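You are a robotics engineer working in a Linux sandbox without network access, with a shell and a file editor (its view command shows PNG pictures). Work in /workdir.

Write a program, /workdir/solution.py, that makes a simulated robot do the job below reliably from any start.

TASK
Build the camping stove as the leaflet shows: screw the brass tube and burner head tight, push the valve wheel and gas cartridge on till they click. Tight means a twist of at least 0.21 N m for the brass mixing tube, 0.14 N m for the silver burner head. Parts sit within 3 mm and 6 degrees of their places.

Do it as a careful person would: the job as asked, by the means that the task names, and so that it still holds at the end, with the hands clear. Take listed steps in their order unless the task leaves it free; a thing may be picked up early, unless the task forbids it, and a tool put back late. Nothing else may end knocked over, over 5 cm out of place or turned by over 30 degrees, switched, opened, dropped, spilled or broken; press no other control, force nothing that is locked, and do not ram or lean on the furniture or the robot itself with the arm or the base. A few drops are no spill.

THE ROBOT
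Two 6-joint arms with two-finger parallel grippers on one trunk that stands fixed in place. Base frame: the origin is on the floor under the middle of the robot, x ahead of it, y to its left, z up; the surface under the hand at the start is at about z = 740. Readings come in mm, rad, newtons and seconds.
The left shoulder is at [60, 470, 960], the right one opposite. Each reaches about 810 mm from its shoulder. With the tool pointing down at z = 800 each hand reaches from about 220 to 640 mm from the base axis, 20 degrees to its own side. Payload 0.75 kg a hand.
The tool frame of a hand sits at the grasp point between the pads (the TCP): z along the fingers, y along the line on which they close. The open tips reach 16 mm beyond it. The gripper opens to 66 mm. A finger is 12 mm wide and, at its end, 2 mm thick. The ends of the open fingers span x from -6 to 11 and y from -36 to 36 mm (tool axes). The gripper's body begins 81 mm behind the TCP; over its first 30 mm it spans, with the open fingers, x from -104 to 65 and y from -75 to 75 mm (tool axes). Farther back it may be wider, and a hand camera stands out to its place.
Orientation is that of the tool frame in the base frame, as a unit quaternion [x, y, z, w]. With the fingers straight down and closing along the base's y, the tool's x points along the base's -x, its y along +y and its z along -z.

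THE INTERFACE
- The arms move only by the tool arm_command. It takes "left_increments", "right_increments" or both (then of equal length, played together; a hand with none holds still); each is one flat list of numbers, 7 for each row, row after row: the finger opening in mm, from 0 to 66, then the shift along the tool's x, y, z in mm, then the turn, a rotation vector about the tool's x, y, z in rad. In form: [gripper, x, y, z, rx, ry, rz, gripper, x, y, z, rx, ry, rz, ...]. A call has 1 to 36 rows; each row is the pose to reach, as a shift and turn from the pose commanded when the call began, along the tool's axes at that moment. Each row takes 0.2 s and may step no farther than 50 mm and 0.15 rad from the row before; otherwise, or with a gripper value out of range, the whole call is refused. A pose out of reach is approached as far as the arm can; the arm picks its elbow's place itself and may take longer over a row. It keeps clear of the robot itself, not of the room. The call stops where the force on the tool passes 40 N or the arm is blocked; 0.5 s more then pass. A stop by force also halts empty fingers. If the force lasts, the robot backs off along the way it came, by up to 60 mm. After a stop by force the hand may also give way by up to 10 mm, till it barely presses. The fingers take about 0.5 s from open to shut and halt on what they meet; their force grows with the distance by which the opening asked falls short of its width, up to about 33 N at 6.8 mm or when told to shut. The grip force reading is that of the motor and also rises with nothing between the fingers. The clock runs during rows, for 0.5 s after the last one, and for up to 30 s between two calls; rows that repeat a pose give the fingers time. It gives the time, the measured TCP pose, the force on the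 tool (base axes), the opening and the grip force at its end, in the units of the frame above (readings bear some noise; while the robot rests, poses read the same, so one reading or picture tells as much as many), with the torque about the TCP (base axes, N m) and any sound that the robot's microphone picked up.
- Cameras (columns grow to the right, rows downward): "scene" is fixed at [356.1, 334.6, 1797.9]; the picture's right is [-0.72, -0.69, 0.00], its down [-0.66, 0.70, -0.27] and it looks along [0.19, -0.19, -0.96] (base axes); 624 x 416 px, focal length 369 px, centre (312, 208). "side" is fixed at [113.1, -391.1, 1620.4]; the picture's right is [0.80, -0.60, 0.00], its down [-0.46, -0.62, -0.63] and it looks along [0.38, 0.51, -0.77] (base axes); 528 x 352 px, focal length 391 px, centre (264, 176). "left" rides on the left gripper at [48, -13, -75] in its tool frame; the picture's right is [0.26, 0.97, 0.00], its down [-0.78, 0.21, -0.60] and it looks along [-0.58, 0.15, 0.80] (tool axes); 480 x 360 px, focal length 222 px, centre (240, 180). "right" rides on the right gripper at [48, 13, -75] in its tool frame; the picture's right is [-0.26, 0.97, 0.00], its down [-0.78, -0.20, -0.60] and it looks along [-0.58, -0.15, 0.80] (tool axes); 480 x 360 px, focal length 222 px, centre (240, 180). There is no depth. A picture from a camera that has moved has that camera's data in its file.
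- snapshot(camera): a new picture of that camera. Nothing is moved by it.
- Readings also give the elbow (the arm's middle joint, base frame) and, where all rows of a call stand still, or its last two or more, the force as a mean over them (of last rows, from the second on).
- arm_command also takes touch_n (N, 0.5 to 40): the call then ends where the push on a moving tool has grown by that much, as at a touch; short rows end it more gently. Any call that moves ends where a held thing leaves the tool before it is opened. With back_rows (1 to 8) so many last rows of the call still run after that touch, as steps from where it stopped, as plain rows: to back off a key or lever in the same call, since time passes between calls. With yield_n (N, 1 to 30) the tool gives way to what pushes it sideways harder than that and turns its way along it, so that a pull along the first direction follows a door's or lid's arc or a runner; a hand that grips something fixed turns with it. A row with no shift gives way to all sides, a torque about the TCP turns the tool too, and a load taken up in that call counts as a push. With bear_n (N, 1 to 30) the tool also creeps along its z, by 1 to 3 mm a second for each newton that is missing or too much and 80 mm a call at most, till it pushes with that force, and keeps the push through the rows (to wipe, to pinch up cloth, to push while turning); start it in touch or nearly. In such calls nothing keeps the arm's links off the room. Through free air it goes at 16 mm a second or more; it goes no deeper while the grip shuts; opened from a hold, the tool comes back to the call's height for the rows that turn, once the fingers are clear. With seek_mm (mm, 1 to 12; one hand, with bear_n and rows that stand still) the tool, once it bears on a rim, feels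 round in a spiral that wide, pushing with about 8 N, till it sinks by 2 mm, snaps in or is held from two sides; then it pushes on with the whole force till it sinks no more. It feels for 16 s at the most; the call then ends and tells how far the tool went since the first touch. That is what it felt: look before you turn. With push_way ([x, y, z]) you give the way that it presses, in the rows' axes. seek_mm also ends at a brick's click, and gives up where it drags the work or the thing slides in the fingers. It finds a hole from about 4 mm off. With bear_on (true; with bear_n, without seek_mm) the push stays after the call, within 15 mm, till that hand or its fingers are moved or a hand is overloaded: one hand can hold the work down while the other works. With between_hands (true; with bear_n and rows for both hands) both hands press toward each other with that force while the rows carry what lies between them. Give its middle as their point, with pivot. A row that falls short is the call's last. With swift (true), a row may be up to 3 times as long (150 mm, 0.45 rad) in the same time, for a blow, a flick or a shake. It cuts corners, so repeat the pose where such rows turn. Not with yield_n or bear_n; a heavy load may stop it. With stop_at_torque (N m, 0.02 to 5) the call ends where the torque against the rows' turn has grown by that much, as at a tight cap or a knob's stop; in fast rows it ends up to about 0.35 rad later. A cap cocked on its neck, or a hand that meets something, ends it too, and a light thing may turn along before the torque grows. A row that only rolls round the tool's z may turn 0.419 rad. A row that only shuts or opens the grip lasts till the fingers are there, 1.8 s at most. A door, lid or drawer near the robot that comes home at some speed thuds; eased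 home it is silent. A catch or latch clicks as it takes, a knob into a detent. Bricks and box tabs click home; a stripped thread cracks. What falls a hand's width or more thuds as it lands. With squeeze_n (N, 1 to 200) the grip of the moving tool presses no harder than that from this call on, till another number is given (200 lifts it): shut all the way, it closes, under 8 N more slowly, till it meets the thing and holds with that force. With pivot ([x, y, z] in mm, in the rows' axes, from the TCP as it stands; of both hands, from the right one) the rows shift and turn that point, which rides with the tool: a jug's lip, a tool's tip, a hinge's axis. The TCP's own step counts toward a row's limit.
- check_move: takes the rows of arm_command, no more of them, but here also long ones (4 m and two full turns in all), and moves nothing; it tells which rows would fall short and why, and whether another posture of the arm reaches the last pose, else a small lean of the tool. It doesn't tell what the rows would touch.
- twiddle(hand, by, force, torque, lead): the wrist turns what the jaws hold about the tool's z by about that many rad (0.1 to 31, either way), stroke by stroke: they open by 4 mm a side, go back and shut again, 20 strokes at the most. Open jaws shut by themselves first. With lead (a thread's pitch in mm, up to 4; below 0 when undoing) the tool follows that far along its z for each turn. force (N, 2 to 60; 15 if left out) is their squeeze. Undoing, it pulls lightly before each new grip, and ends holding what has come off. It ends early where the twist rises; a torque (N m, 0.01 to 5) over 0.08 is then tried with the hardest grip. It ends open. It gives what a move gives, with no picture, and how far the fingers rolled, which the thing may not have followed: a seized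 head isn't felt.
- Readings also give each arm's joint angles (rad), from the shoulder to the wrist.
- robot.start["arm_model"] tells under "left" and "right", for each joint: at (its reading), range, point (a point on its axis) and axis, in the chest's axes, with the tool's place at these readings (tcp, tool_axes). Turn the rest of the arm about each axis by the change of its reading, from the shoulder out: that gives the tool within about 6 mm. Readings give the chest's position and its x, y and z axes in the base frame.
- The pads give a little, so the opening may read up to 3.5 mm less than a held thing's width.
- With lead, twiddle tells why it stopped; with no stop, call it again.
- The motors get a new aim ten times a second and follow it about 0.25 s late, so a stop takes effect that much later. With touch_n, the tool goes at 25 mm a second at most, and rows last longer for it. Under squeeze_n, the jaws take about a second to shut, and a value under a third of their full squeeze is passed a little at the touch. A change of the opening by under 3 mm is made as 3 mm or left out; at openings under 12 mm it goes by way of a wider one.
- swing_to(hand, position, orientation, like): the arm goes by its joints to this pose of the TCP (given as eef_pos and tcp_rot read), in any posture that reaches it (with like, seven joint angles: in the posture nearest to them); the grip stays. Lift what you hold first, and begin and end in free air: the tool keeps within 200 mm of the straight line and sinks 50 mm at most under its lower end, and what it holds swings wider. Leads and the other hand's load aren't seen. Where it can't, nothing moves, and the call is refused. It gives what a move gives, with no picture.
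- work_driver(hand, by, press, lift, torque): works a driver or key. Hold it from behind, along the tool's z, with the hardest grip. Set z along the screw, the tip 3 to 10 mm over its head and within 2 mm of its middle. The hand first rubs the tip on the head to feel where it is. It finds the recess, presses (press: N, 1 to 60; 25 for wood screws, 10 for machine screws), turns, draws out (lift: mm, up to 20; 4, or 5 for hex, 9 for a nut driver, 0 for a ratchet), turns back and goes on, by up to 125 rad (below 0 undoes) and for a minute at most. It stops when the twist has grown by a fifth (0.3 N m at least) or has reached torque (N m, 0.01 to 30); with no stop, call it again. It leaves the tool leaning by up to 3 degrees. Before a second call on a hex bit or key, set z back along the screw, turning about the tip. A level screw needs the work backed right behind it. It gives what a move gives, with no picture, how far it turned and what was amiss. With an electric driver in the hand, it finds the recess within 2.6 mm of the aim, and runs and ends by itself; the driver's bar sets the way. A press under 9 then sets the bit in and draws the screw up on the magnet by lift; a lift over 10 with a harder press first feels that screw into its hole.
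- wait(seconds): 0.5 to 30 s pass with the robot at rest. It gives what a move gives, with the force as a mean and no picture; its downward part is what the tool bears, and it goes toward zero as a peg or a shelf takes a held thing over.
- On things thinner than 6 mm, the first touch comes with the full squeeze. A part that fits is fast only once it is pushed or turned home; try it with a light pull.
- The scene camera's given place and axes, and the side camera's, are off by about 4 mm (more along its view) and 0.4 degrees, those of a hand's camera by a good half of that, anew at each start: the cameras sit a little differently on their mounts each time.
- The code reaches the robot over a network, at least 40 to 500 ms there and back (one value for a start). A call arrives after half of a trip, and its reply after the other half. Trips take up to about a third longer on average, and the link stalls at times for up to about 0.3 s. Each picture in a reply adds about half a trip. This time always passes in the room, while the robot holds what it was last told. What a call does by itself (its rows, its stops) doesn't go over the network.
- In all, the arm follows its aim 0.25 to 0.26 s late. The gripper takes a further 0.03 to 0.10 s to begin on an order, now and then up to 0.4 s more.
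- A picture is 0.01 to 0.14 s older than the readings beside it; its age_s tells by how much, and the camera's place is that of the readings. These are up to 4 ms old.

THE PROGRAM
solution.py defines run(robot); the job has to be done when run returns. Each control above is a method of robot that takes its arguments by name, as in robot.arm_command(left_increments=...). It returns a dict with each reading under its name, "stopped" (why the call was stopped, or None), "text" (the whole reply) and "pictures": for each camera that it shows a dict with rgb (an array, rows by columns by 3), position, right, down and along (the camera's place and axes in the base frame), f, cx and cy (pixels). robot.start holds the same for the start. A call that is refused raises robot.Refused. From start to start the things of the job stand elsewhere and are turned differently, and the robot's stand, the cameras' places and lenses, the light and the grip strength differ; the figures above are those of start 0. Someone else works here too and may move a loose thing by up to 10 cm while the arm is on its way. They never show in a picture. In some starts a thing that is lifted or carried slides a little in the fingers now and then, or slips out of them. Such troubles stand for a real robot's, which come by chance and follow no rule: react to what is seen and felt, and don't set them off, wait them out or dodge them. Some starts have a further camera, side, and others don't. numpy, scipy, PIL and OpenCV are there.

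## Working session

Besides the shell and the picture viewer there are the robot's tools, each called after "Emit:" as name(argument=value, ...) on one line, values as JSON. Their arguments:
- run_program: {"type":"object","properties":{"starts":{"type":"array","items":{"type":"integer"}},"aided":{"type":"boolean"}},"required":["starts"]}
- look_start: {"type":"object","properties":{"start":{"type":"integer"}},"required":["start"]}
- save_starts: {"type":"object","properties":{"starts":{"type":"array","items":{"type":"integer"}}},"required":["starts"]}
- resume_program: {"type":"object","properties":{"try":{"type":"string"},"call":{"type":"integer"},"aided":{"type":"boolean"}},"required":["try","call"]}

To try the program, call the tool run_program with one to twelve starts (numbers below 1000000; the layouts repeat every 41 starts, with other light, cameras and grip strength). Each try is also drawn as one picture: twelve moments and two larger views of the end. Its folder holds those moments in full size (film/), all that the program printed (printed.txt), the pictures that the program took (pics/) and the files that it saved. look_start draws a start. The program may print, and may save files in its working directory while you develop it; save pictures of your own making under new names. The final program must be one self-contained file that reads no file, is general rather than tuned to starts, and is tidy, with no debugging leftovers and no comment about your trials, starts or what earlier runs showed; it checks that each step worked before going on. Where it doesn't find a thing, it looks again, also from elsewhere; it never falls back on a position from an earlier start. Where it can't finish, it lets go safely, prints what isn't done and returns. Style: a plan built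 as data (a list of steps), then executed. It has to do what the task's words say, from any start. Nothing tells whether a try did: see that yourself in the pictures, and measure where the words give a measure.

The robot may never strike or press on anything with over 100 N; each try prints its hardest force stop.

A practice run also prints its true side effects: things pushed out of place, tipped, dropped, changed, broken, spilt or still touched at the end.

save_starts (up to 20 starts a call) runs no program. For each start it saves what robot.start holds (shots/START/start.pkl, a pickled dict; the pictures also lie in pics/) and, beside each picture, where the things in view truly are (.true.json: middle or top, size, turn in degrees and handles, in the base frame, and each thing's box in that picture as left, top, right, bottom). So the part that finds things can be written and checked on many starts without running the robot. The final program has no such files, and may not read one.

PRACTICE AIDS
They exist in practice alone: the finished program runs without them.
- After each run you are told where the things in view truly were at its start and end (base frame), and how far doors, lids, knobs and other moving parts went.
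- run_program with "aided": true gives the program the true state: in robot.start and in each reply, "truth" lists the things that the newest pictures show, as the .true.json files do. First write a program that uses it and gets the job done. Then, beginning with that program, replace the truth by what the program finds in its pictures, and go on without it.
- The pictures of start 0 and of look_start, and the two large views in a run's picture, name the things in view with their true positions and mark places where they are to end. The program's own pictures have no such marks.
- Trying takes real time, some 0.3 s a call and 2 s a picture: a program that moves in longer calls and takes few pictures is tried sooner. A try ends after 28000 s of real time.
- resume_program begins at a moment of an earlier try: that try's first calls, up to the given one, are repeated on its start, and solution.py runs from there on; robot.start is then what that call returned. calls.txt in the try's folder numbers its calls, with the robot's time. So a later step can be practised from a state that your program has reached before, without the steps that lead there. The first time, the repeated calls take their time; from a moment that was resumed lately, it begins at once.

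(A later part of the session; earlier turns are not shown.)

```bash
cd /workdir && cat v/all/out.txt | grep -v "^The stove is built" | grep -v "^start" | sort | uniq -c | head; grep -c "^start" v/all/out.txt; for s in 516 519; do echo == $s; awk '/STEP cartridge/{f=1} f' runs/039_start$s/notes.txt | grep -vE "look n|body n|peek|CHECK|cartridge n" | cut -c1-165 | head -48; done
```

```text
      3 CRASH AssertionError()
      1 DONE
      1 Trying again: the wheel doesn't click.
38
== 516
[1760] STEP cartridge
  - board n983 sup0.67 z0.2 [-0.22 -0.07 -0.01 -0.    0.    0.02] #169
  - board n694 sup0.69 z0.2 [ 0.31 -0.1   0.01  0.   -0.    0.06] #170
[1781] direct 2.11 stretch 494.26 tilt 75.0 lean 0.0
[1804] pick right cartridge gap 64.4 off [ 0.43  0.21  0.84  0.34 -0.2  -0.03]
[1804] lifted 33.55 64.4
[1804] direct 0.03 stretch 494.05 tilt 74.8 lean 0.0
[1808]   haul [18.7 12.9 -6.9] [  96.52 -248.35   65.69] 559.31
[1811]   haul [18.1 11.7 -9.1] [  76.18 -258.77   63.72] 537.24
[1819]   toward [0. 0.] 18.3 -> [ 1.31  2.6  16.83  0.12  0.06  0.45] [-9.8 -9.   0. ]
[1821]   toward [0. 0.] 13.3 -> [-0.13  1.6  12.34  0.09  0.02  0.17] [-10.2 -10.    0.1]
[1826]   try 0 [0. 0.] [0. 0.] [ 0.35  0.45 11.91]
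[1829]   toward [0. 0.] 5.3 -> [ 0.43  0.12  7.91 -0.41  0.16  0.24] [-13.4 -13.    3. ]
[1830]   push 3 -> [ 0.2   0.14  7.81 -0.45  0.25  0.15] [-5.3 -8.5  1.4]
[1832]   push 6 -> [-0.32  1.18  6.66 -0.05  0.75  0.15] [ 1.6 -3.3  1.7]
[1833]   push 9 -> [-0.56  1.49  6.13  0.08  0.93  0.25] [ -2.3 -10.8   1.9]
[1835]   push 8 -> [-0.51  1.39  6.02  0.08  0.91  0.33] [ -5.8 -14.5   0.7]
[1837]   push 10 -> [-0.39  1.41  5.81  0.09  0.92  0.33] [ -4.3 -15.4   1.8]
[1838]   push 12 -> [-0.37  1.7   5.22  0.16  0.94  0.26] [-11.6 -23.4  -0.8]
[1840]   push 14 -> [-0.25  2.42  4.36  0.34  1.07  0.4 ] [ -3.9 -17.1   2.8]
[1841]   push 16 -> [-0.29  2.93  3.96  0.53  1.17  0.4 ] [-15.  -29.6   2.2]
[1843]   push 18 -> [-0.41  3.79  3.13  0.85  1.37  0.21] [-13.3 -30.1   2. ]
[1844]   push 20 -> [0.49 5.96 1.14 1.1  1.37 0.47] [ -7.5 -25.6   2.1]
[1846]   push 22 -> [ 1.12  7.86 -0.85  1.33  1.15  0.47] [ -9.3 -28.5   1.4]
[1848]   push 24 -> [ 1.46  8.21 -1.27  1.22  1.12  0.45] [-13.5 -33.    0.4]
[1849]   push 26 -> [ 1.61  8.12 -1.35  1.04  1.11  0.32] [-10.9 -29.8   2.2]
[1851]   push 28 -> [ 1.74  8.   -1.37  1.03  1.1   0.31] [-14.1 -32.3   2. ]
[1852]   push 30 -> [ 1.54  7.75 -1.45  0.99  1.21  0.34] [ -8.9 -28.9   1. ]
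[1854]   push 32 -> [ 1.63  7.67 -1.46  1.02  1.17  0.3 ] [ -9.7 -28.9   0.8]
[1856]   push 34 -> [ 1.73  7.58 -1.45  1.02  1.16  0.3 ] [ -8.3 -28.4   1.5]
[1857]   push 36 -> [ 1.75  7.47 -1.56  1.01  1.17  0.29] [ -9.5 -28.2  -0.1]
[1859]   push 38 -> [ 1.83  7.36 -1.53  1.    1.17  0.27] [-11.7 -31.6   0.5]
[1859] TROUBLE the cartridge doesn't click
[1863] STEP cartridge
[1863] direct 0.03 stretch 497.47 tilt 74.92 lean 0.0
[1874]   toward [0. 0.] 18.3 -> [-0.26  3.02 15.7   0.38 -0.01  0.17] [-7.6 -6.1  2.4]
[1875]   toward [0. 0.] 13.3 -> [ 1.52  2.2  14.19  0.26 -0.26  0.14] [-9.8 -6.8  2.5]
[1880]   try 0 [0. 0.] [0. 0.] [ 0.54  0.26 10.81]
[1882]   toward [0. 0.] 5.3 -> [ 0.37  0.72  7.81 -0.36  0.14  0.14] [-11.9 -11.8   5.4]
[1884]   push 3 -> [ 0.2   0.83  7.94 -0.36  0.17 -0.14] [-5.6 -5.3  0.6]
[1885]   push 6 -> [-0.04  0.6   7.73 -0.49  0.26 -0.05] [-3.2 -8.   0.9]
[1887]   push 9 -> [-0.95  1.35  6.08 -0.11  0.56  0.14] [ 1.4 -7.5  1.7]
[1888]   push 8 -> [-0.94  1.36  5.88 -0.05  0.62  0.23] [ 3.5 -5.4  1.7]
[1890]   push 10 -> [-1.01  1.17  5.79 -0.11  0.54  0.13] [ -5.3 -13.5   0.3]
[1891]   push 12 -> [-0.7   1.76  5.46  0.03  0.51  0.19] [ -4.4 -15.1   2.6]
[1893]   push 14 -> [-0.63  1.83  5.17  0.06  0.36  0.04] [ -7.1 -18.1  -0.9]
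[1895]   push 16 -> [-0.61  4.01  3.66  0.54  0.6   0.09] [  0.1 -15.3   1.8]
[1896]   push 18 -> [-0.47  3.77  3.48  0.44  0.52  0.1 ] [ -6.9 -22.5   0.5]
== 519
[2651] STEP cartridge
  - board n931 sup0.71 z0.2 [ 0.21  0.05  0.05 -0.   -0.    0.02] #167
  - board n248 sup0.80 z0.1 [ 0.13 -0.06  0.02  0.    0.    0.  ] #168
[2676] direct 0.2 stretch 447.37 tilt 90.0 lean 0.0
[2701] pick right cartridge gap 64.1 off [ 0.01 -0.69 -0.36 -0.01  0.09  0.25]
[2703] lifted 48.37 64.1
[2703] direct 0.03 stretch 447.21 tilt 90.09 lean 0.0
[2714]   toward [0. 0.] 18.3 -> [ 0.67  1.29 20.33 -0.07  0.4  -0.04] [-9.7 -7.9  3.5]
[2716]   toward [0. 0.] 13.3 -> [ 3.03  0.69 16.21 -0.28 -0.11  0.24] [-11.4  -9.5   3.4]
[2723]   try 0 [0. 0.] [0. 0.] [ 2.29  1.   11.51]
[2725]   toward [0. 0.] 5.3 -> [ 0.56  1.69  7.8  -0.11  0.22 -0.13] [-9.2 -8.6  4.8]
[2727]   push 3 -> [ 0.48  2.07  7.17  0.18  0.33 -0.15] [ 5.6 -1.2  6.4]
[2729]   push 6 -> [ 0.37  2.27  6.1   0.45  0.37 -0.23] [ -4.9 -11.2   4.3]
[2731]   push 8 -> [ 0.05  3.24  5.08  0.86  0.47 -0.41] [ -7.  -15.6   2.8]
[2733]   push 10 -> [-0.53  3.55  4.2   1.1   0.67 -0.54] [-10.3 -19.4   5.6]
[2735]   push 12 -> [-0.49  3.98  3.23  1.38  0.6  -0.59] [ -3.9 -18.4   6.9]
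[2737]   push 14 -> [-0.32  4.65  2.32  1.9   0.45 -0.84] [ -6.5 -23.    5.1]
  !! call 967 arm_command t=2738.8 ['heard: snap']
[2739]   push 16 -> [-0.29  5.9  -1.56  2.59 -0.52 -1.05] [ -7.  -24.8   3.8]
[2743]   push 3 -> [-0.61  1.95 -1.84  0.51 -1.11 -0.72] [ -7.  -10.6   0.7]
[2758] seated cartridge [-0.37 -0.14 -6.9  -7.21 -6.63 -0.16] [0.24 0.1 ] 0.56
[2763] seated cartridge [-0.15 -0.06  1.62 -0.7  -6.09 -0.01] [0.44 0.37] 0.74
[2769] seated cartridge [-0.05 -0.02  1.22 -0.69 -6.22 -0.01] [0.13 0.18] 0.77
[2774] seated cartridge [-0.23  0.23  1.01 -0.06 -5.81 -0.01] [0.2 0.1] 0.78
[2774] judged cartridge [-0.15 -0.02  1.22 -0.69 -6.09 -0.01] 3
[2774] STEP review
  l dish n1473 sup0.49 z1.9 [ 0.24 -0.14 -0.11  0.01  0.08  0.35] #184
  l pot arm 1 n132 sup0.62 z0.9 [-0.13  0.01  0.1   0.94  2.5   0.03] #184
[2811] seated pot arm 1 [-0.13 -0.29  0.11 -3.54  2.49 -0.07] [0.8  0.84] 0.62
  l pot arm 2 n140 sup0.58 z2.9 [-0.56 -0.12  1.06  3.36  4.99  0.15] #184
[2811] seated pot arm 2 [-0.56 -0.35  1.08 -1.13  4.96 -0.05] [0.8  0.56] 0.58
  l pot arm 3 n113 sup0.66 z2.4 [ 0.03  0.01 -0.1   3.54 -0.31 -0.25] #184
[2811] seated pot arm 3 [ 0.03  0.01 -0.1   3.52 -0.31 -0.25] [0.96 0.88] 0.66
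  l petal 1 n81 sup0.74 z0.9 [-0.29  0.17 -0.47  0.74  0.93 -0.03] #184
[2811] seated petal 1 [-0.29  0.52 -0.44  5.21  0.92  0.01] [0.43 0.74] 0.74
  l petal 2 n91 sup0.71 z0.9 [ 0.1   0.21  0.41  1.1   0.21 -0.02] #184
[2811] seated petal 2 [ 0.1   0.5   0.43  5.57  0.21 -0.01] [0.63 0.78] 0.71
  l petal 3 n52 sup0.74 z1.0 [-0.21  0.02  0.11  1.09  2.42  0.09] #184
[2811] seated petal 3 [-0.21  0.33  0.13  5.56  2.4   0.19] [0.93 1.1 ] 0.74
  l petal 4 n128 sup0.74 z0.7 [ 0.2  -0.13 -0.23  0.61 -0.2  -0.08] #184
[2811] seated petal 4 [ 0.2   0.2  -0.23  5.08 -0.2  -0.09] [0.54 0.68] 0.74
  l petal 5 n105 sup0.81 z1.6 [ 0.14 -0.03  0.35  0.46 -6.   -0.09] #184
[2811] seated petal 5 [ 0.14  0.26  0.35  4.93 -5.97 -0.33] [0.38 0.76] 0.81
  l petal 6 n85 sup0.85 z0.7 [ 0.14 -0.03 -0.06  0.46 -2.04  0.24] #184
[2811] seated petal 6 [ 0.14  0.29 -0.05  4.93 -2.04  0.16] [0.43 0.8 ] 0.85
  l dish n1539 sup0.41 z1.0 [ 0.03 -0.1  -0.08  0.01 -0.05  0.28] #185
  l pot arm 1 n131 sup0.38 z2.1 [-0.06 -0.1   0.1  -2.96  1.68 -0.51] #185
[2823] seated pot arm 1 [-0.06 -0.1   0.1  -2.94  1.67 -0.51] [0.9  1.17] 0.38
```

```bash
cd /workdir && for s in 519 521 506 511 518 520 523 525; do echo == $s; awk '/STEP cartridge/{f=1} /STEP review/{f=0} f' runs/039_start$s/notes.txt | grep -E "\] peek|heard|TROUBLE|seated|direct|pick" | sed 's/  */ /g' | cut -c1-190 | head -24; done
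```

```text
== 519
[2676] direct 0.2 stretch 447.37 tilt 90.0 lean 0.0
[2701] pick right cartridge gap 64.1 off [ 0.01 -0.69 -0.36 -0.01 0.09 0.25]
[2703] direct 0.03 stretch 447.21 tilt 90.09 lean 0.0
 !! call 967 arm_command t=2738.8 ['heard: snap']
[2739] peek snapped can [-0.29 1.43 -4.24 -0.46 -0.62] body [ 0.82 3.14 -0.02 0.1 0.16 0.32] gap 63.7 32.4 tool [ -0.13 -210.96 35.81]
[2743] peek eased can [-0.76 0.88 -1.44 -0.66 -1.11] body [0.71 2.85 0.6 0.32 0.15 0.07] gap 63.7 31.8 tool [ -1.45 -210.69 35.44]
[2748] peek open can [-0.81 0.81 -1.44 -0.67 -1.11] body [ 1.33 2.84 -0.08 -0.3 0.23 -0.74] gap 66.1 0.1 tool [ -1.35 -210.99 35.45]
[2751] peek 9 can [-1.5 0.92 -0.51 -0.74 -2.81] body [ 1.51 2.54 -0.06 -0.07 0.27 -1.61] gap 66.1 0.1 tool [ -5.9 -213.33 38.1 ]
[2755] peek 18 can [-1.46 0.89 -0.12 -2.39 -4.84] body [ 0.61 2.64 -0.13 0.09 0.27 -0.23] gap 66.1 0.2 tool [ -9.37 -214.08 42.33]
[2758] seated cartridge [-0.37 -0.14 -6.9 -7.21 -6.63 -0.16] [0.24 0.1 ] 0.56
[2763] seated cartridge [-0.15 -0.06 1.62 -0.7 -6.09 -0.01] [0.44 0.37] 0.74
[2769] seated cartridge [-0.05 -0.02 1.22 -0.69 -6.22 -0.01] [0.13 0.18] 0.77
[2774] seated cartridge [-0.23 0.23 1.01 -0.06 -5.81 -0.01] [0.2 0.1] 0.78
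== 521
[1887] direct 2.16 stretch 506.71 tilt 60.0 lean 0.0
[1910] pick right cartridge gap 64.3 off [ 0.34 -0.59 -0.35 -0.09 -0.15 -0.16]
[1910] direct 0.17 stretch 505.79 tilt 59.85 lean 0.0
 !! call 839 arm_command t=1961.2 ['heard: snap']
[1961] peek snapped can [ 0.31 5.29 -3.79 1.34 -0.14] body [ 1.05 3.38 3.05 -0.93 0.3 -0.08] gap 64.3 27.3 tool [ 0.05 -211.49 39.13]
[1964] peek eased can [-0.45 1.62 -2.17 0.29 -0.29] body [ 0.74 2.56 1.79 0.17 0.35 -0.25] gap 64.3 26.9 tool [ -1.02 -212.91 37.29]
[1967] peek open can [-0.45 0.95 -1.83 0.18 -0.38] body [ 0.56 2.69 1.24 0.18 0.42 -0.24] gap 66.0 0.1 tool [ -0.82 -214.02 36.42]
[1970] peek 9 can [-0.69 1.23 -2.1 0.18 -0.52] body [ 0.88 2.9 1.49 0.16 0.31 -0.42] gap 66.0 0.1 tool [ -2.32 -220.84 39.61]
[1974] peek 18 can [-0.7 1.32 -1.92 0.12 -0.56] body [ 0.83 2.76 1.64 0.14 0.38 -0.44] gap 66.0 0.0 tool [ -3.18 -224.71 44.7 ]
 !! call 850 arm_command t=1977.0 ['heard: pop']
[1977] seated cartridge [ 0.62 -0.08 0.78 0.53 -1.49 0. ] [0.74 0.2 ] 0.23
[1990] seated cartridge [-0.36 0.04 9.2 -0.37 -0.35 -0. ] [0.58 0.52] 0.78
[2008] seated cartridge [-0.1 0.05 1.14 -1.7 -1.2 -0.01] [0.58 0.55] 0.55
[2026] seated cartridge [-0.18 0.19 9.16 -0.47 -0.36 -0. ] [0.14 0.15] 0.82
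[2026] TROUBLE the cartridge doesn't sit right
[2097] direct 0.27 stretch 515.69 tilt 75.0 lean 0.0
[2124] pick right cartridge gap 64.3 off [-0.59 -1.03 1.04 0.14 -0.33 0.41]
[2125] direct 0.09 stretch 515.95 tilt 74.67 lean 0.0
 !! call 903 arm_command t=2156.6 ['heard: snap']
[2157] peek snapped can [ 2.52 6.26 -3.26 1.32 0.94] body [ 1.21 2.39 3.4 -1.21 0.45 0.13] gap 64.3 27.1 tool [ 0.25 -210.15 38.48]
[2159] peek eased can [ 2.24 4.94 -2.53 1.01 0.74] body [ 1.21 2.54 3.11 -0.71 0.54 -0.09] gap 64.3 27.1 tool [ -0.43 -210.73 37.78]
[2162] peek open can [ 2.58 1.41 -1.47 -0.15 0.6 ] body [ 1.7 2.66 1.87 0.2 0.48 -0.28] gap 66.0 0.1 tool [ -0.99 -210.63 38.3 ]
[2165] peek 9 can [ 1.79 1.43 -1.4 -0.24 0.49] body [ 1.18 2.55 1.73 0.1 0.44 -0.39] gap 66.0 0.1 tool [ -5.02 -212.91 45.81]
[2168] peek 18 can [ 1.86 1.59 -1.4 -0.29 0.27] body [ 1.39 2.54 1.49 0.01 0.37 -0.51] gap 66.0 0.0 tool [ -8.3 -214.7 53.92]
== 506
[2002] direct 1.25 stretch 486.76 tilt 75.0 lean 0.0
[2021] pick right cartridge gap 64.2 off [-0.7 -0.26 -0.52 -0.01 -0.03 -0.11]
[2021] direct 0.05 stretch 486.68 tilt 74.97 lean 0.0
 !! call 875 arm_command t=2057.5 ['heard: snap']
[2058] peek snapped can [-0.63 5.67 -2.2 1.45 -0.18] body [-0.37 2.61 2.94 -1.24 -0.15 0.24] gap 64.0 32.4 tool [ -1.41 -209.92 39.24]
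[2061] peek eased can [-1.45 4.6 -1.24 1.17 -0.44] body [-0.65 2.19 2.6 -0.84 -0.22 -0.02] gap 64.2 32.8 tool [ -2.72 -210.62 38.72]
[2064] peek open can [-1.47 0.94 -0.27 0. -0.44] body [-0.44 2.1 1.27 0.1 -0.25 -0.49] gap 66.0 0.0 tool [ -2.83 -211.46 38.53]
[2067] peek 9 can [-1.83 1.13 -0.2 0.04 -0.76] body [-0.01 1.97 1.31 0.08 -0.23 -0.84] gap 66.0 0.0 tool [ -5.11 -215.92 44.73]
[2069] peek 18 can [-1.7 0.92 -0.02 -0.01 -0.91] body [ 0.02 1.87 1.13 0.07 -0.13 -0.9 ] gap 66.0 0.0 tool [ -7.15 -219.37 52.95]
[2072] seated cartridge [ 0.11 0.49 0.49 -0.2 -0.26 -0. ] [0.2 0.1] 0.79
== 511
[2234] direct 0.22 stretch 446.72 tilt 90.0 lean 0.0
[2256] pick right cartridge gap 64.2 off [-0.33 -0.4 -0.56 -0.31 -0.2 -0.1 ]
[2257] direct 0.03 stretch 446.97 tilt 89.8 lean 0.0
 !! call 956 arm_command t=2285.4 ['heard: snap']
[2285] peek snapped can [ 0.57 0.55 -4.41 -0.46 -0.48] body [ 0.98 3.12 -1.27 -0.22 0.19 0.13] gap 63.8 31.5 tool [ 0.25 -209.44 35.38]
[2288] peek eased can [-0.26 -0.33 -4.38 -2.16 -0.31] body [ 0.2 2.76 -0.8 -0.12 0.03 0.23] gap 63.7 31.5 tool [ -0.3 -209.22 35.23]
[2291] peek open can [-0.27 -0.66 -4.38 -2.26 -0.39] body [ 0.67 2.5 -1.68 -0.64 0.17 -0.38] gap 66.0 0.0 tool [ -0.58 -209.2 35.02]
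[2294] peek 9 can [-0.79 0.34 -0.07 -0.7 -1.27] body [ 0.94 1.93 -1.27 -0.6 0.26 -1. ] gap 66.0 0.2 tool [ -3.26 -210.92 38.19]
[2297] peek 18 can [-1.41 2.54 -0.54 0.17 -1.58] body [ 0.58 2.05 -1.37 -0.41 0.53 -1.1 ] gap 66.0 0.0 tool [ -5.49 -211.9 46.72]
[2299] seated cartridge [ 0.12 0.41 0.14 -1.05 -0.49 -0. ] [0.13 0.14] 0.62
== 518
[1869] direct 2.45 stretch 508.54 tilt 60.0 lean 0.0
[1894] pick right cartridge gap 64.4 off [-0.83 0.03 0.01 -0.18 0. 0.14]
[1894] direct 0.18 stretch 509.09 tilt 60.0 lean 0.0
 !! call 718 arm_command t=1927.9 ['heard: snap']
[1928] peek snapped can [-0.67 2.37 -3.12 0.18 -0.58] body [-0.41 1.37 1.19 -0.39 0.45 1.5 ] gap 64.4 28.5 tool [ -1.52 -211.87 38.06]
[1931] peek eased can [-1.02 0.9 -3.23 -0.21 -0.29] body [-0.51 1.23 0.87 0.1 0.36 1.36] gap 64.4 28.7 tool [ -1.41 -211.83 37.35]
[1935] peek open can [-0.95 0.85 -3.1 -0.26 -0.31] body [-0.38 1.53 0.69 -0.1 0.28 -0.16] gap 66.1 0.1 tool [ -1.7 -211.62 37.42]
[1939] peek 9 can [-1.66 0.94 -2.71 -0.22 -0.66] body [-0.56 1.74 0.73 -0.08 0.25 -0.45] gap 66.1 0.1 tool [ -2.87 -219.81 35.48]
[1942] peek 18 can [-1.91 0.8 -2.49 -0.3 -0.81] body [-0.69 3.01 0.39 -0.18 0.13 -0.55] gap 66.1 0.0 tool [ -4.07 -225.35 42.69]
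[1946] seated cartridge [ 0.07 0.6 -0.23 0.24 -0.01 -0. ] [0.15 0.07] 0.81
== 520
[2068] direct 0.71 stretch 472.71 tilt 75.0 lean 0.0
[2096] pick right cartridge gap 64.0 off [ 0.31 -0.49 0.41 0.09 -0.05 -0.18]
[2096] direct 0.04 stretch 472.41 tilt 74.95 lean 0.0
 !! call 870 arm_command t=2136.1 ['heard: snap']
[2136] peek snapped can [ 1.86 8.32 -1.44 2.2 -0.21] body [ 1.38 0.85 2.69 -2.5 0. -0.02] gap 63.7 32.5 tool [ -0.55 -211.34 39.52]
[2140] peek eased can [ 1.74 7.79 -1.14 1.95 -0.35] body [ 1.85 0.71 2.98 -2.24 -0.31 -0.13] gap 63.7 33.0 tool [ -0.92 -211.33 39.46]
[2144] peek open can [ 1.42 6.73 -0.87 1.58 -0.48] body [ 1.37 0.58 2.73 -1.82 0.09 -0.3 ] gap 65.9 0.0 tool [ -1.39 -211.3 39.46]
[2146] peek 9 can [ 1.28 5.82 -6.15 1.24 -0.69] body [ 1.57 1.8 2.41 -1.35 -0.02 -0.62] gap 65.9 0.1 tool [ -3.42 -215.54 45.57]
[2150] peek 18 can [ 0.39 5.72 -0.51 1.26 -0.82] body [ 1.09 1.85 1.75 -1.63 -0.02 -0.79] gap 65.9 0.1 tool [ -5.73 -218.21 54.59]
[2153] seated cartridge [ 0.39 0.66 0.27 3.12 -0.33 0. ] [0.21 0.11] 0.73
== 523
[2368] direct 0.4 stretch 444.92 tilt 75.0 lean 0.0
[2392] pick right cartridge gap 64.0 off [ 0.5 -0.2 0.18 -0.08 0.07 -0.21]
[2394] direct 0.05 stretch 444.8 tilt 75.07 lean 0.0
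 !! call 873 arm_command t=2430.6 ['heard: snap']
[2431] peek snapped can [-0.55 1.76 -1.71 0.1 -0.13] body [ 0.67 1.45 0.67 -0.28 0. 0.24] gap 63.9 33.3 tool [ 0.57 -211.93 36.41]
[2435] peek eased can [-1.14 0.73 -1.26 -0.27 -0.36] body [0.31 1.34 0.61 0.14 0.01 0.12] gap 63.9 32.3 tool [ -0.46 -212.13 36.01]
[2439] peek open can [-1.02 0.9 -1.11 -0.18 -0.38] body [ 0.41 1.89 0.23 -0.23 0.17 -0.28] gap 66.0 0.0 tool [ 0.15 -213.58 35.82]
[2443] peek 9 can [-1.58 0.94 -1.44 -0.12 -0.58] body [ 0.36 1.97 0.25 -0.23 0.16 -0.52] gap 66.0 0.1 tool [ -2.23 -217.15 40.93]
[2447] peek 18 can [-1.89 0.84 -1.12 -0.17 -0.79] body [ 0.29 1.61 -0.04 -0.31 0.2 -0.69] gap 66.0 0.1 tool [ -3.79 -220.35 48.35]
[2451] seated cartridge [-0.22 0.53 -1.42 0.15 0.11 0. ] [0.18 0.09] 0.78
== 525
[2090] direct 0.78 stretch 479.94 tilt 75.0 lean 0.0
[2117] pick right cartridge gap 64.1 off [ 0.35 -0.08 -0.44 -0.1 0.13 -0.09]
[2117] direct 0.03 stretch 479.76 tilt 75.13 lean 0.0
 !! call 920 arm_command t=2151.2 ['heard: snap']
[2151] peek snapped can [ 0.92 6.8 -2.04 1.82 -0.57] body [ 0.72 2.14 2.77 -1.84 0.27 0.2 ] gap 64.1 32.8 tool [ -0.42 -210.33 39.21]
[2155] peek eased can [ 0.04 6.23 -1.57 1.55 -0.69] body [ 0.51 2.45 3.03 -1.54 -0.3 0.11] gap 64.1 32.8 tool [ -1.5 -210.4 39.18]
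[2159] peek open can [ 0.36 3.67 -0.93 0.79 -0.67] body [ 0.73 2.18 2.03 -0.65 0.14 -0.24] gap 65.9 0.0 tool [ -1.02 -211.27 38.84]
[2162] peek 9 can [-0.55 3.12 -0.82 0.61 -0.98] body [ 0.08 1.57 2.04 -0.3 0.41 -0.57] gap 65.9 0.0 tool [ -4.07 -215.11 45.63]
[2164] peek 18 can [-0.68 2.78 -0.32 0.5 -1.15] body [ 0.42 2.09 1.36 -0.4 0.31 -0.76] gap 65.9 0.0 tool [ -5.36 -217.53 52.72]
[2168] seated cartridge [ 0.48 0.73 -0.47 0.59 -0.28 0. ] [0.21 0.11] 0.78
```

```bash
cd /workdir && for s in 505 515; do echo == $s; awk '/STEP cartridge/{f=1} /STEP review/{f=0} f' runs/039_start$s/notes.txt | grep -vE "look n|body n|peek|CHECK|cartridge n|board n" | sed 's/  */ /g; s/(right hand): the force on the tool passed its limit at//; s/(the readings are.*//' | cut -c1-130 | head -44; done; grep -B1 -A3 CRASH v/all/out.txt | head -20
```

```text
== 505
[2036] STEP cartridge
[2058] direct 6.29 stretch 524.43 tilt 60.0 lean 0.0
[2082] pick right cartridge gap 65.0 off [-0. 0.64 0.53 -0.31 -0.05 0.02]
[2082] lifted 33.23 65.0
[2082] direct 0.34 stretch 524.57 tilt 59.95 lean 0.0
 !! call 832 arm_command t=2084.2 ['stopped in row 6  40 N 
[2084] haul [13.7 7.2 -2.2] [ 106.85 -264.15 43.98] 589.18
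 !! call 833 arm_command t=2086.3 ['stopped in row 8  40 N 
[2086] haul [ 8.4 4.3 -1.8] [ 105.86 -262.42 50.06] 590.49
 !! call 834 arm_command t=2089.0 ['stopped in row 10  40 N 
[2089] haul [ 8.8 4.7 -0.2] [ 104.98 -259.9 55.13] 591.34
 !! call 835 arm_command t=2091.0 ['stopped in row 7  40 N 
[2091] haul [-6. -3.2 -0.8] [ 108.87 -254.83 70.23] 593.37
 !! call 836 arm_command t=2093.3 ['stopped in row 8  40 N 
[2093] haul [-9.8 -5.3 -1.2] [ 109.27 -251.13 75.98] 593.86
 !! call 837 arm_command t=2095.0 ['stopped in row 5  40 N 
[2095] haul [-10. -5.4 1. ] [ 110.42 -248.04 78.28] 593.65
 !! call 838 arm_command t=2096.7 ['stopped in row 5  40 N 
[2097] haul [-14.2 -7.4 0.1] [ 111.81 -244.69 82.97] 593.9
 !! call 839 arm_command t=2098.5 ['stopped in row 6  40 N 
[2098] haul [ 6.7 3.4 -1.9] [ 114.4 -240.89 93.35] 595.01
 !! call 840 arm_command t=2101.2 ['stopped in row 10  40 N 
[2101] haul [-1.2 -1.2 -1.5] [ 116.48 -236.72 107.55] 596.54
 !! call 841 arm_command t=2103.4 ['stopped in row 8  40 N 
[2103] haul [-22.5 -11. -1. ] [ 117.66 -232.93 120.29] 597.84
 !! call 842 arm_command t=2105.3 ['stopped in row 5  40 N 
[2105] TROUBLE the right hand was stopped: stopped in row 5  40 N 
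 !! call 843 arm_command t=2106.8 ['stopped in row 2  40 N 
[2107] STEP cartridge
[2107] direct 1.48 stretch 579.36 tilt 59.95 lean 0.0
 !! call 844 arm_command t=2111.1 ['stopped in row 7  40 N 
[2111] haul [-18.9 -9.9 1.1] [ 121.47 -225.93 127.4 ] 597.3
 !! call 845 arm_command t=2113.4 ['stopped in row 8  40 N 
[2113] haul [ 5.3 2.2 -1.9] [ 124.33 -222.12 141.23] 598.39
 !! call 846 arm_command t=2115.4 ['stopped in row 7  40 N 
[2115] haul [-10.1 -3.8 -0.1] [ 125.56 -219.64 150.96] 599.12
 !! call 847 arm_command t=2117.4 ['stopped in row 7  40 N 
[2117] haul [-14.2 -6.6 1.2] [ 127.31 -216.63 165.15] 600.29
 !! call 848 arm_command t=2119.2 ['stopped in row 6  40 N 
[2119] haul [-4.7 -2.1 -1.3] [ 128.69 -213.78 175.93] 600.86
 !! call 849 arm_command t=2121.1 ['stopped in row 6  40 N 
[2121] haul [-11.4 -5.8 -0.6] [ 129.13 -211.87 181.39] 601.01
 !! call 850 arm_command t=2123.6 ['stopped in row 9  40 N 
[2124] haul [-21.6 -10.7 0.4] [ 128.52 -209.77 184.5 ] 601.01
== 515
[2417] STEP cartridge
[2444] direct 6.38 stretch 523.94 tilt 60.0 lean 0.0
[2467] pick right cartridge gap 64.7 off [ 0.42 -0.21 -0.39 0.11 0.08 -0.21]
[2467] lifted 33.29 64.7
[2467] direct 0.33 stretch 523.29 tilt 60.08 lean 0.0
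 !! call 1035 arm_command t=2468.8 ['stopped in row 6  40 N 
[2469] haul [-5.6 -3.8 0.3] [ 106.32 -265.34 45.4 ] 586.17
 !! call 1036 arm_command t=2471.0 ['stopped in row 9  40 N 
[2471] haul [-3.8 -2.1 0.8] [ 106.47 -261.86 57.56] 588.8
 !! call 1037 arm_command t=2473.1 ['stopped in row 8  40 N 
[2473] haul [-8.3 -4.6 -1. ] [ 111.58 -256.06 77.9 ] 591.86
 !! call 1038 arm_command t=2477.0 ['stopped in row 17  40 N 
[2477] haul [-24.9 -13. -1.8] [ 111.55 -252.22 93.61] 594.25
 !! call 1039 arm_command t=2478.5 ['stopped in row 5  40 N 
[2478] haul [-25.6 -12.9 -1.7] [ 113.21 -247.03 102.42] 595.28
 !! call 1040 arm_command t=2481.2 ['stopped in row 11  40 N 
[2481] haul [-5.9 -2.9 -0.8] [ 115.68 -242.92 119.64] 597.4
 !! call 1041 arm_command t=2483.7 ['stopped in row 10  40 N 
[2484] haul [1.5 0.1 0.7] [ 117.34 -236.32 141.57] 599.97
 !! call 1042 arm_command t=2485.2 ['stopped in row 5  40 N 
[2485] haul [-21. -11.2 -2. ] [ 117.26 -231.96 146.93] 599.92
 !! call 1043 arm_command t=2486.8 ['stopped in row 6  40 N 
[2487] haul [-22. -11.7 -2.1] [ 118.17 -226.85 158.17] 600.76
 !! call 1044 arm_command t=2488.7 ['stopped in row 7  40 N 
[2489] haul [-21.6 -11.5 -2.3] [ 119.18 -222.05 172.7 ] 602.21
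 !! call 1045 arm_command t=2490.7 ['stopped in row 7  40 N 
[2491] TROUBLE the right hand was stopped: stopped in row 7  40 N 
[2492] STEP cartridge
[2492] direct 1.39 stretch 578.39 tilt 60.08 lean 0.0
 !! call 1048 arm_command t=2506.0 ['stopped in row 22  40 N 
[2506] haul [-23.4 -11.6 0.4] [ 118.49 -211.15 144.73] 598.37
[2523] haul [ 24.9 13.2 -12.2] [ 111.13 -210.12 103.5 ] 589.06
 !! call 1052 arm_command t=2526.8 ['stopped in row 15  40 N 
[2527] haul [-19.1 -10.9 0.6] [ 114.25 -205.72 125.05] 591.84
 !! call 1053 arm_command t=2529.4 ['stopped in row 10  40 N 
[2529] haul [-6.4 -2.6 -0.1] [ 117.35 -202.45 141.27] 593.59
 !! call 1054 arm_command t=2532.6 ['stopped in row 13  40 N 
[2533] haul [-16.7 -8.1 0.6] [ 119.21 -199.98 156.41] 595.2
[2550] haul [ 9.1 5. -9.4] [ 109.35 -200.75 118.95] 584.88
 !! call 1058 arm_command t=2552.9 ['stopped in row 11  40 N 
[2553] haul [ 1.3 0.5 -1.1] [ 113.99 -198.35 135.51] 587.15
 !! call 1059 arm_command t=2555.9 ['stopped in row 12  40 N 
[2556] haul [-10.6 -6.3 1.9] [ 118.18 -196.43 153.33] 589.57
[2570] haul [ 20. 11.5 -11.7] [ 105.37 -200.49 115.63] 576.64
start 2 calls 455 pics 142 robot s 1329 cpu 136
CRASH AssertionError()
start 3 calls 108 pics 30 robot s 399 cpu 22
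The stove is built.
start 4 calls 402 pics 127 robot s 1314 cpu 73
--
start 5 calls 433 pics 133 robot s 1338 cpu 69
CRASH AssertionError()
start 6 calls 159 pics 40 robot s 552 cpu 19
The stove is built.
start 7 calls 385 pics 122 robot s 1241 cpu 70
--
start 20 calls 363 pics 122 robot s 1109 cpu 92
CRASH AssertionError()
start 21 calls 114 pics 30 robot s 439 cpu 15
The stove is built.
start 22 calls 360 pics 125 robot s 1094 cpu 105
```

```bash
cd /workdir && cat src/f_bench.py | sed -n 1,256p
```

```text
# ---------------------------------------------------------------- the bench
def spread(x, y, z, rx, ry, rz):
    """Covariance of a pose from its standard deviations (mm and degrees)."""
    return np.diag([x, y, z, rx * DEG, ry * DEG, rz * DEG]) ** 2


def carried(cov, T):
    """A pose covariance in the axes of a frame that has the pose T in the former one."""
    R, (x, y, z) = T[:3, :3], T[:3, 3]
    A = block_diag(R.T, R.T)
    A[:3, 3:] = -R.T @ np.array([[0, -z, y], [z, 0, -x], [-y, x, 0]])
    return A @ cov @ A.T


FIRM = spread(0.1, 0.1, 0.1, 0.1, 0.1, 0.1)


class Thing:
    """A thing with its pose on what bears it: the board, another thing, or a hand."""

    def __init__(self, name, shape, T, landmark=False, lost=False):
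        self.name, self.shape, self.landmark = name, shape, landmark
        self.bearer, self.rest, self.cov, self.lost = None, T, FIRM, lost
        self.misses = []  # spots beside its seat's axis at which it has stood on the rim

    @property
    def holder(self):
        return self.bearer if isinstance(self.bearer, Arm) else None

    @property
    def T(self):
        if self.bearer is None:
            return self.rest
        return (self.holder.tool() if self.holder else self.bearer.T) @ self.rest

    @property
    def spot(self):
        """The point of the board under the thing's middle."""
        return put(self.T, self.shape.ball[0]) * [1, 1, 0]

    def within(self, other):
        """Whether this is the other thing or is borne by it."""
        return self is other or isinstance(self.bearer, Thing) and self.bearer.within(other)

    def lay(self, bearer, cov, T=None):
        T = self.T if T is None else T
        self.bearer, self.rest, self.cov, self.lost = bearer, np.eye(4), cov, False
        self.rest = inv(self.T) @ T

    def lose(self):
        """Notes that the thing has to be looked for; till then it counts as lying under its last place."""
        T = self.T.copy()
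        T[2, 3] -= put(T, self.shape.skin)[:, 2].min()
        self.lay(None, spread(5, 5, 1, 1, 1, 5), T)
        self.lost = True

    def relabel(self, S):
        """Counts the thing as turned by S, which leaves it looking the same."""
        self.rest, self.cov = self.rest @ S, carried(self.cov, S)


class Bench:
    """What is known of the things, and the means to look at them and to keep clear of them."""

    def __init__(self, robot):
        self.robot = robot
        self.arms = self.left, self.right = Arm(robot, "left"), Arm(robot, "right")
        self.things = {}
        self.add("table", TABLE, np.eye(4))
        self.add("leaflet", LEAFLET, np.eye(4))
        self.add("board", BOARD, np.eye(4), landmark=True)
        self.add("body", BODY, np.eye(4), landmark=True)
        self.add("cartridge", CARTRIDGE, shift(115, -141.9, 32.5) @ turn(EX, np.pi / 2))
        for name, shape in (("dish", DISH), ("tube", TUBE), ("head", HEAD), ("wheel", WHEEL)):
            self.add(name, shape, shift(z=-500), lost=True)
        for k, T in enumerate(PETAL_RACKS):
            self.add(f"petal {k + 1}", PETAL, T @ turn(EX, 2.16 * DEG), landmark=True)
        for k, T in enumerate(ARM_RACKS):
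            self.add(f"pot arm {k + 1}", POT_ARM, T @ turn(EX, 2.4 * DEG), landmark=True)

    def add(self, name, *args, **options):
        self.things[name] = Thing(name, *args, **options)

    def other(self, arm):
        return self.left if arm is self.right else self.right

    def shift_board(self, T):
        """Notes where the board lies in the base frame."""
        for arm in self.arms:
            arm.board = pose(T[:3, 3], rot(EZ * rotvec(T)[2]))

    @contextmanager
    def supposing(self, places):
        """Lets the planning go on as if some loose things had other poses."""
        before = {thing: thing.rest for thing in places}
        try:
            for thing, T in places.items():
                thing.rest = T
            yield
        finally:
            for thing, T in before.items():
                thing.rest = T

    def listen(self):
        for arm in self.arms:
            arm.heard = ""

    def snapped(self):
        """Whether a catch has been heard to take since listen."""
        return any("snap" in arm.heard for arm in self.arms)

    # Looking.
    def picture(self, camera):
        return Picture(self.robot.snapshot(camera=camera)["pictures"][camera])

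    def screens(self, arm, without):
        back = inv(arm.camera())
        screens = [(shape(round(a.gap)), back @ a.tool(), 1.5)
                   for shape, a in ((finger_shape, arm), (hand_shape, self.other(arm)))]
        for thing in self.things.values():
            if thing not in without and thing.shape not in (TABLE, LEAFLET):
                doubt = np.sqrt(np.trace(thing.cov[:3, :3]))
                screens.append((thing.shape, back @ thing.T, -0.15 if doubt < 1 else min(doubt, 4)))
        return screens

    def look(self, arm):
        """Takes a picture with the hand's camera and learns from the landmarks where the hand is."""
        picture = self.picture(arm.side)
        arm.q = arm.chain.solve(picture.given @ inv(arm.mount), arm.q)
        landmarks = [thing for thing in self.things.values() if thing.landmark]
        shape = Shape(2.5)
        for thing in landmarks:
            shape.add(thing.shape, thing.T)
        J = arm.expect()
        blur = carried(spread(0.1, 0.1, 0.2, 0.04, 0.04, 0.04), inv(arm.camera()))
        fit = Fit(picture, shape, inv(arm.camera()), J @ arm.cov @ J.T + blur, self.screens(arm, landmarks))
        fit.search(1200).refine()
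        picture.located = fit.support > 0.5 and fit.count > 40 and fit.surprise < 6
        if picture.located:
            arm.learn(fit, J)
        TRACE("look", arm, fit)
        return picture

    def fit(self, arm, picture, thing, T=None, cov=None):
        """Fits a thing, with all that it bears, to the hand's picture, near where it is expected."""
        T, cov = thing.T if T is None else T, thing.cov if cov is None else cov
        parts = [part for part in self.things.values() if part.within(thing)]
        shape = Shape(thing.shape.step)
        for part in parts:
            shape.add(part.shape, inv(thing.T) @ part.T)
        wide, narrow = (Fit(picture, shape, inv(arm.camera()) @ T, cov, self.screens(arm, parts)) for _ in range(2))
        # Print and clutter may lead the coarse search astray.
        return max(wide.search().refine(), narrow.search(blurs=[1.5]).refine(), key=lambda fit: fit.merit)

    def measure(self, arm, picture, thing, *doubts, least=0.55):
        """Corrects a thing's pose from the hand's picture; tells whether it was there.

        Each further doubt is granted only if it leads to a clearly better fit.
        """
        best = None
        for doubt in doubts:
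            if best is None or best.support < 0.68:
                fit = self.fit(arm, picture, thing, cov=thing.cov + doubt)
                TRACE(thing.name, arm, fit)
                if fit.count >= 15 and fit.support > (best.support + 0.07 if best else least):
                    best = fit
        if best:
            thing.rest, thing.cov = thing.rest @ nudge(best.x), best.cov
        return bool(best)

    # Keeping clear.
    def clearance(self, arm, q, opening=None, load=None, ignore=(), limit=30.0):
        """The least distance from the arm, and from a load (shape, pose in the tool), to other things."""
        T = arm.tool(q)
        bodies = [(hand_shape(round(arm.opening if opening is None else opening)), T)]
        if load:
            bodies.append((load[0], T @ load[1]))
        others = [(thing.shape, thing.T) for thing in self.things.values()
                  if thing not in ignore and thing.bearer is not arm]
        other = self.other(arm)
        if other not in ignore:
            others.append((hand_shape(round(other.gap), 25), other.tool()))
        frames = [inv(arm.board) @ F for F in arm.chain.frames(q)]
        links = np.linspace(frames[2][:3, 3], frames[4][:3, 3], 16)
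        for shape, S in others:
            for body, B in bodies:
                limit = apart(body, B, shape, S, limit)
            limit = min(limit, shape.distance(put(inv(S), links), limit + 32) - 32)
        return limit

    def clear(self, arm, a, b, margin):
        """Whether the straight way between two postures keeps the margin, or gains it from its ends."""
        load = arm.held and (arm.held.shape, arm.held.rest)
        length = np.abs(b - a) @ [650, 650, 500, 250, 250, 110]
        ends = [self.clearance(arm, q, load=load, limit=margin) for q in (a, b)]
        done = 0.0
        while done < length:
            wanted = min(margin, *(end - 2 + 0.06 * max(0, far - 60) for end, far in zip(ends, (done, length - done))))
            room = self.clearance(arm, a + (b - a) * done / length, load=load, limit=margin + 60)
            if room < wanted:
                return False
            done += max(12, 1.5 * (room - wanted))
        return True

    def detours(self, arm, q):
        """Postures by way of which a hand may leave or reach the posture q; the nearest first."""
        T = arm.tool(q)
        ways = [-T[:3, 2], EZ] + ([(T @ arm.held.rest)[:3, 2]] if arm.held else [])
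        near = [arm.solve(pose(way * far) @ T, q) for far in (30, 55, 100) for way in ways]
        near += [q + [0, -k * share, k * (share - 1), 0, k, 0] for k in (0.12, 0.3, 0.5) for share in (1, 1.6)]
        return sorted((p for p in near if p is not None), key=lambda p: np.abs(p - q).sum())

    def route(self, arm, goal, margin=20):
        """A way through free air to a posture: straight, or with a detour at either end."""
        rng, ends = np.random.default_rng(2), []
        for q in (arm.q, goal):
            near = self.detours(arm, q)
            near += [near[rng.integers(len(near))] + rng.normal(0, [0.1, 0.15, 0.2, 0.2, 0.3, 0.2]) for _ in range(25)]
            ends.append([tuple(q)] + [tuple(p) for p in near if arm.chain.easy(p)])

        @lru_cache(None)
        def clear(a, b):
            return a == b or self.clear(arm, np.array(a), np.array(b), margin)

        for i, j in sorted(np.ndindex(*map(len, ends)), key=sum)[:300]:
            up, down = ends[0][i], ends[1][j]
            if clear(ends[0][0], up) and clear(down, ends[1][0]) and clear(up, down):
                NOTE("route", i, j) if i + j > 8 else None
                return np.array(list(dict.fromkeys([ends[0][0], up, down, ends[1][0]])))
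        raise Trouble(f"there is no free way for the {arm.side} hand")

    def travel(self, arm, goal):
        stops = self.route(arm, goal)
        arm.follow([q for a, b in zip(stops, stops[1:]) for q in np.linspace(a, b, 9)[1:]])

    def park(self, arm):
        """Takes a hand up and out to its own side, where it hides nothing from the fixed cameras."""
        if np.abs(arm.parking - arm.q).max() > 0.1:
            self.travel(arm, arm.parking)

    def viewpoint(self, arm, point, heading, tilt, distance, row=100):
        """The posture in which the camera sees a point from that far, or None."""
        q = arm.solve(arm.viewing(point, heading, tilt, distance, row))
        load = arm.held and (arm.held.shape, arm.held.rest)
        return q if q is not None and self.clearance(arm, q, load=load) > 15 else None

    def visit(self, arm, point, heading, tilt, distance):
        """Goes to see a point about from there (heading is off the shoulder's bearing); tells whether it can."""
        views = (self.viewpoint(arm, point, arm.bearing(point) + heading * share, tilt + more, distance + farther)
                 for farther in (0, 60) for share in (1, 0.7, 0.4) for more in np.arange(0, 1.1, 0.2))
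        q = next((q for q in views if q is not None), None)
        if q is not None:
            self.travel(arm, q)
        return q is not None
```

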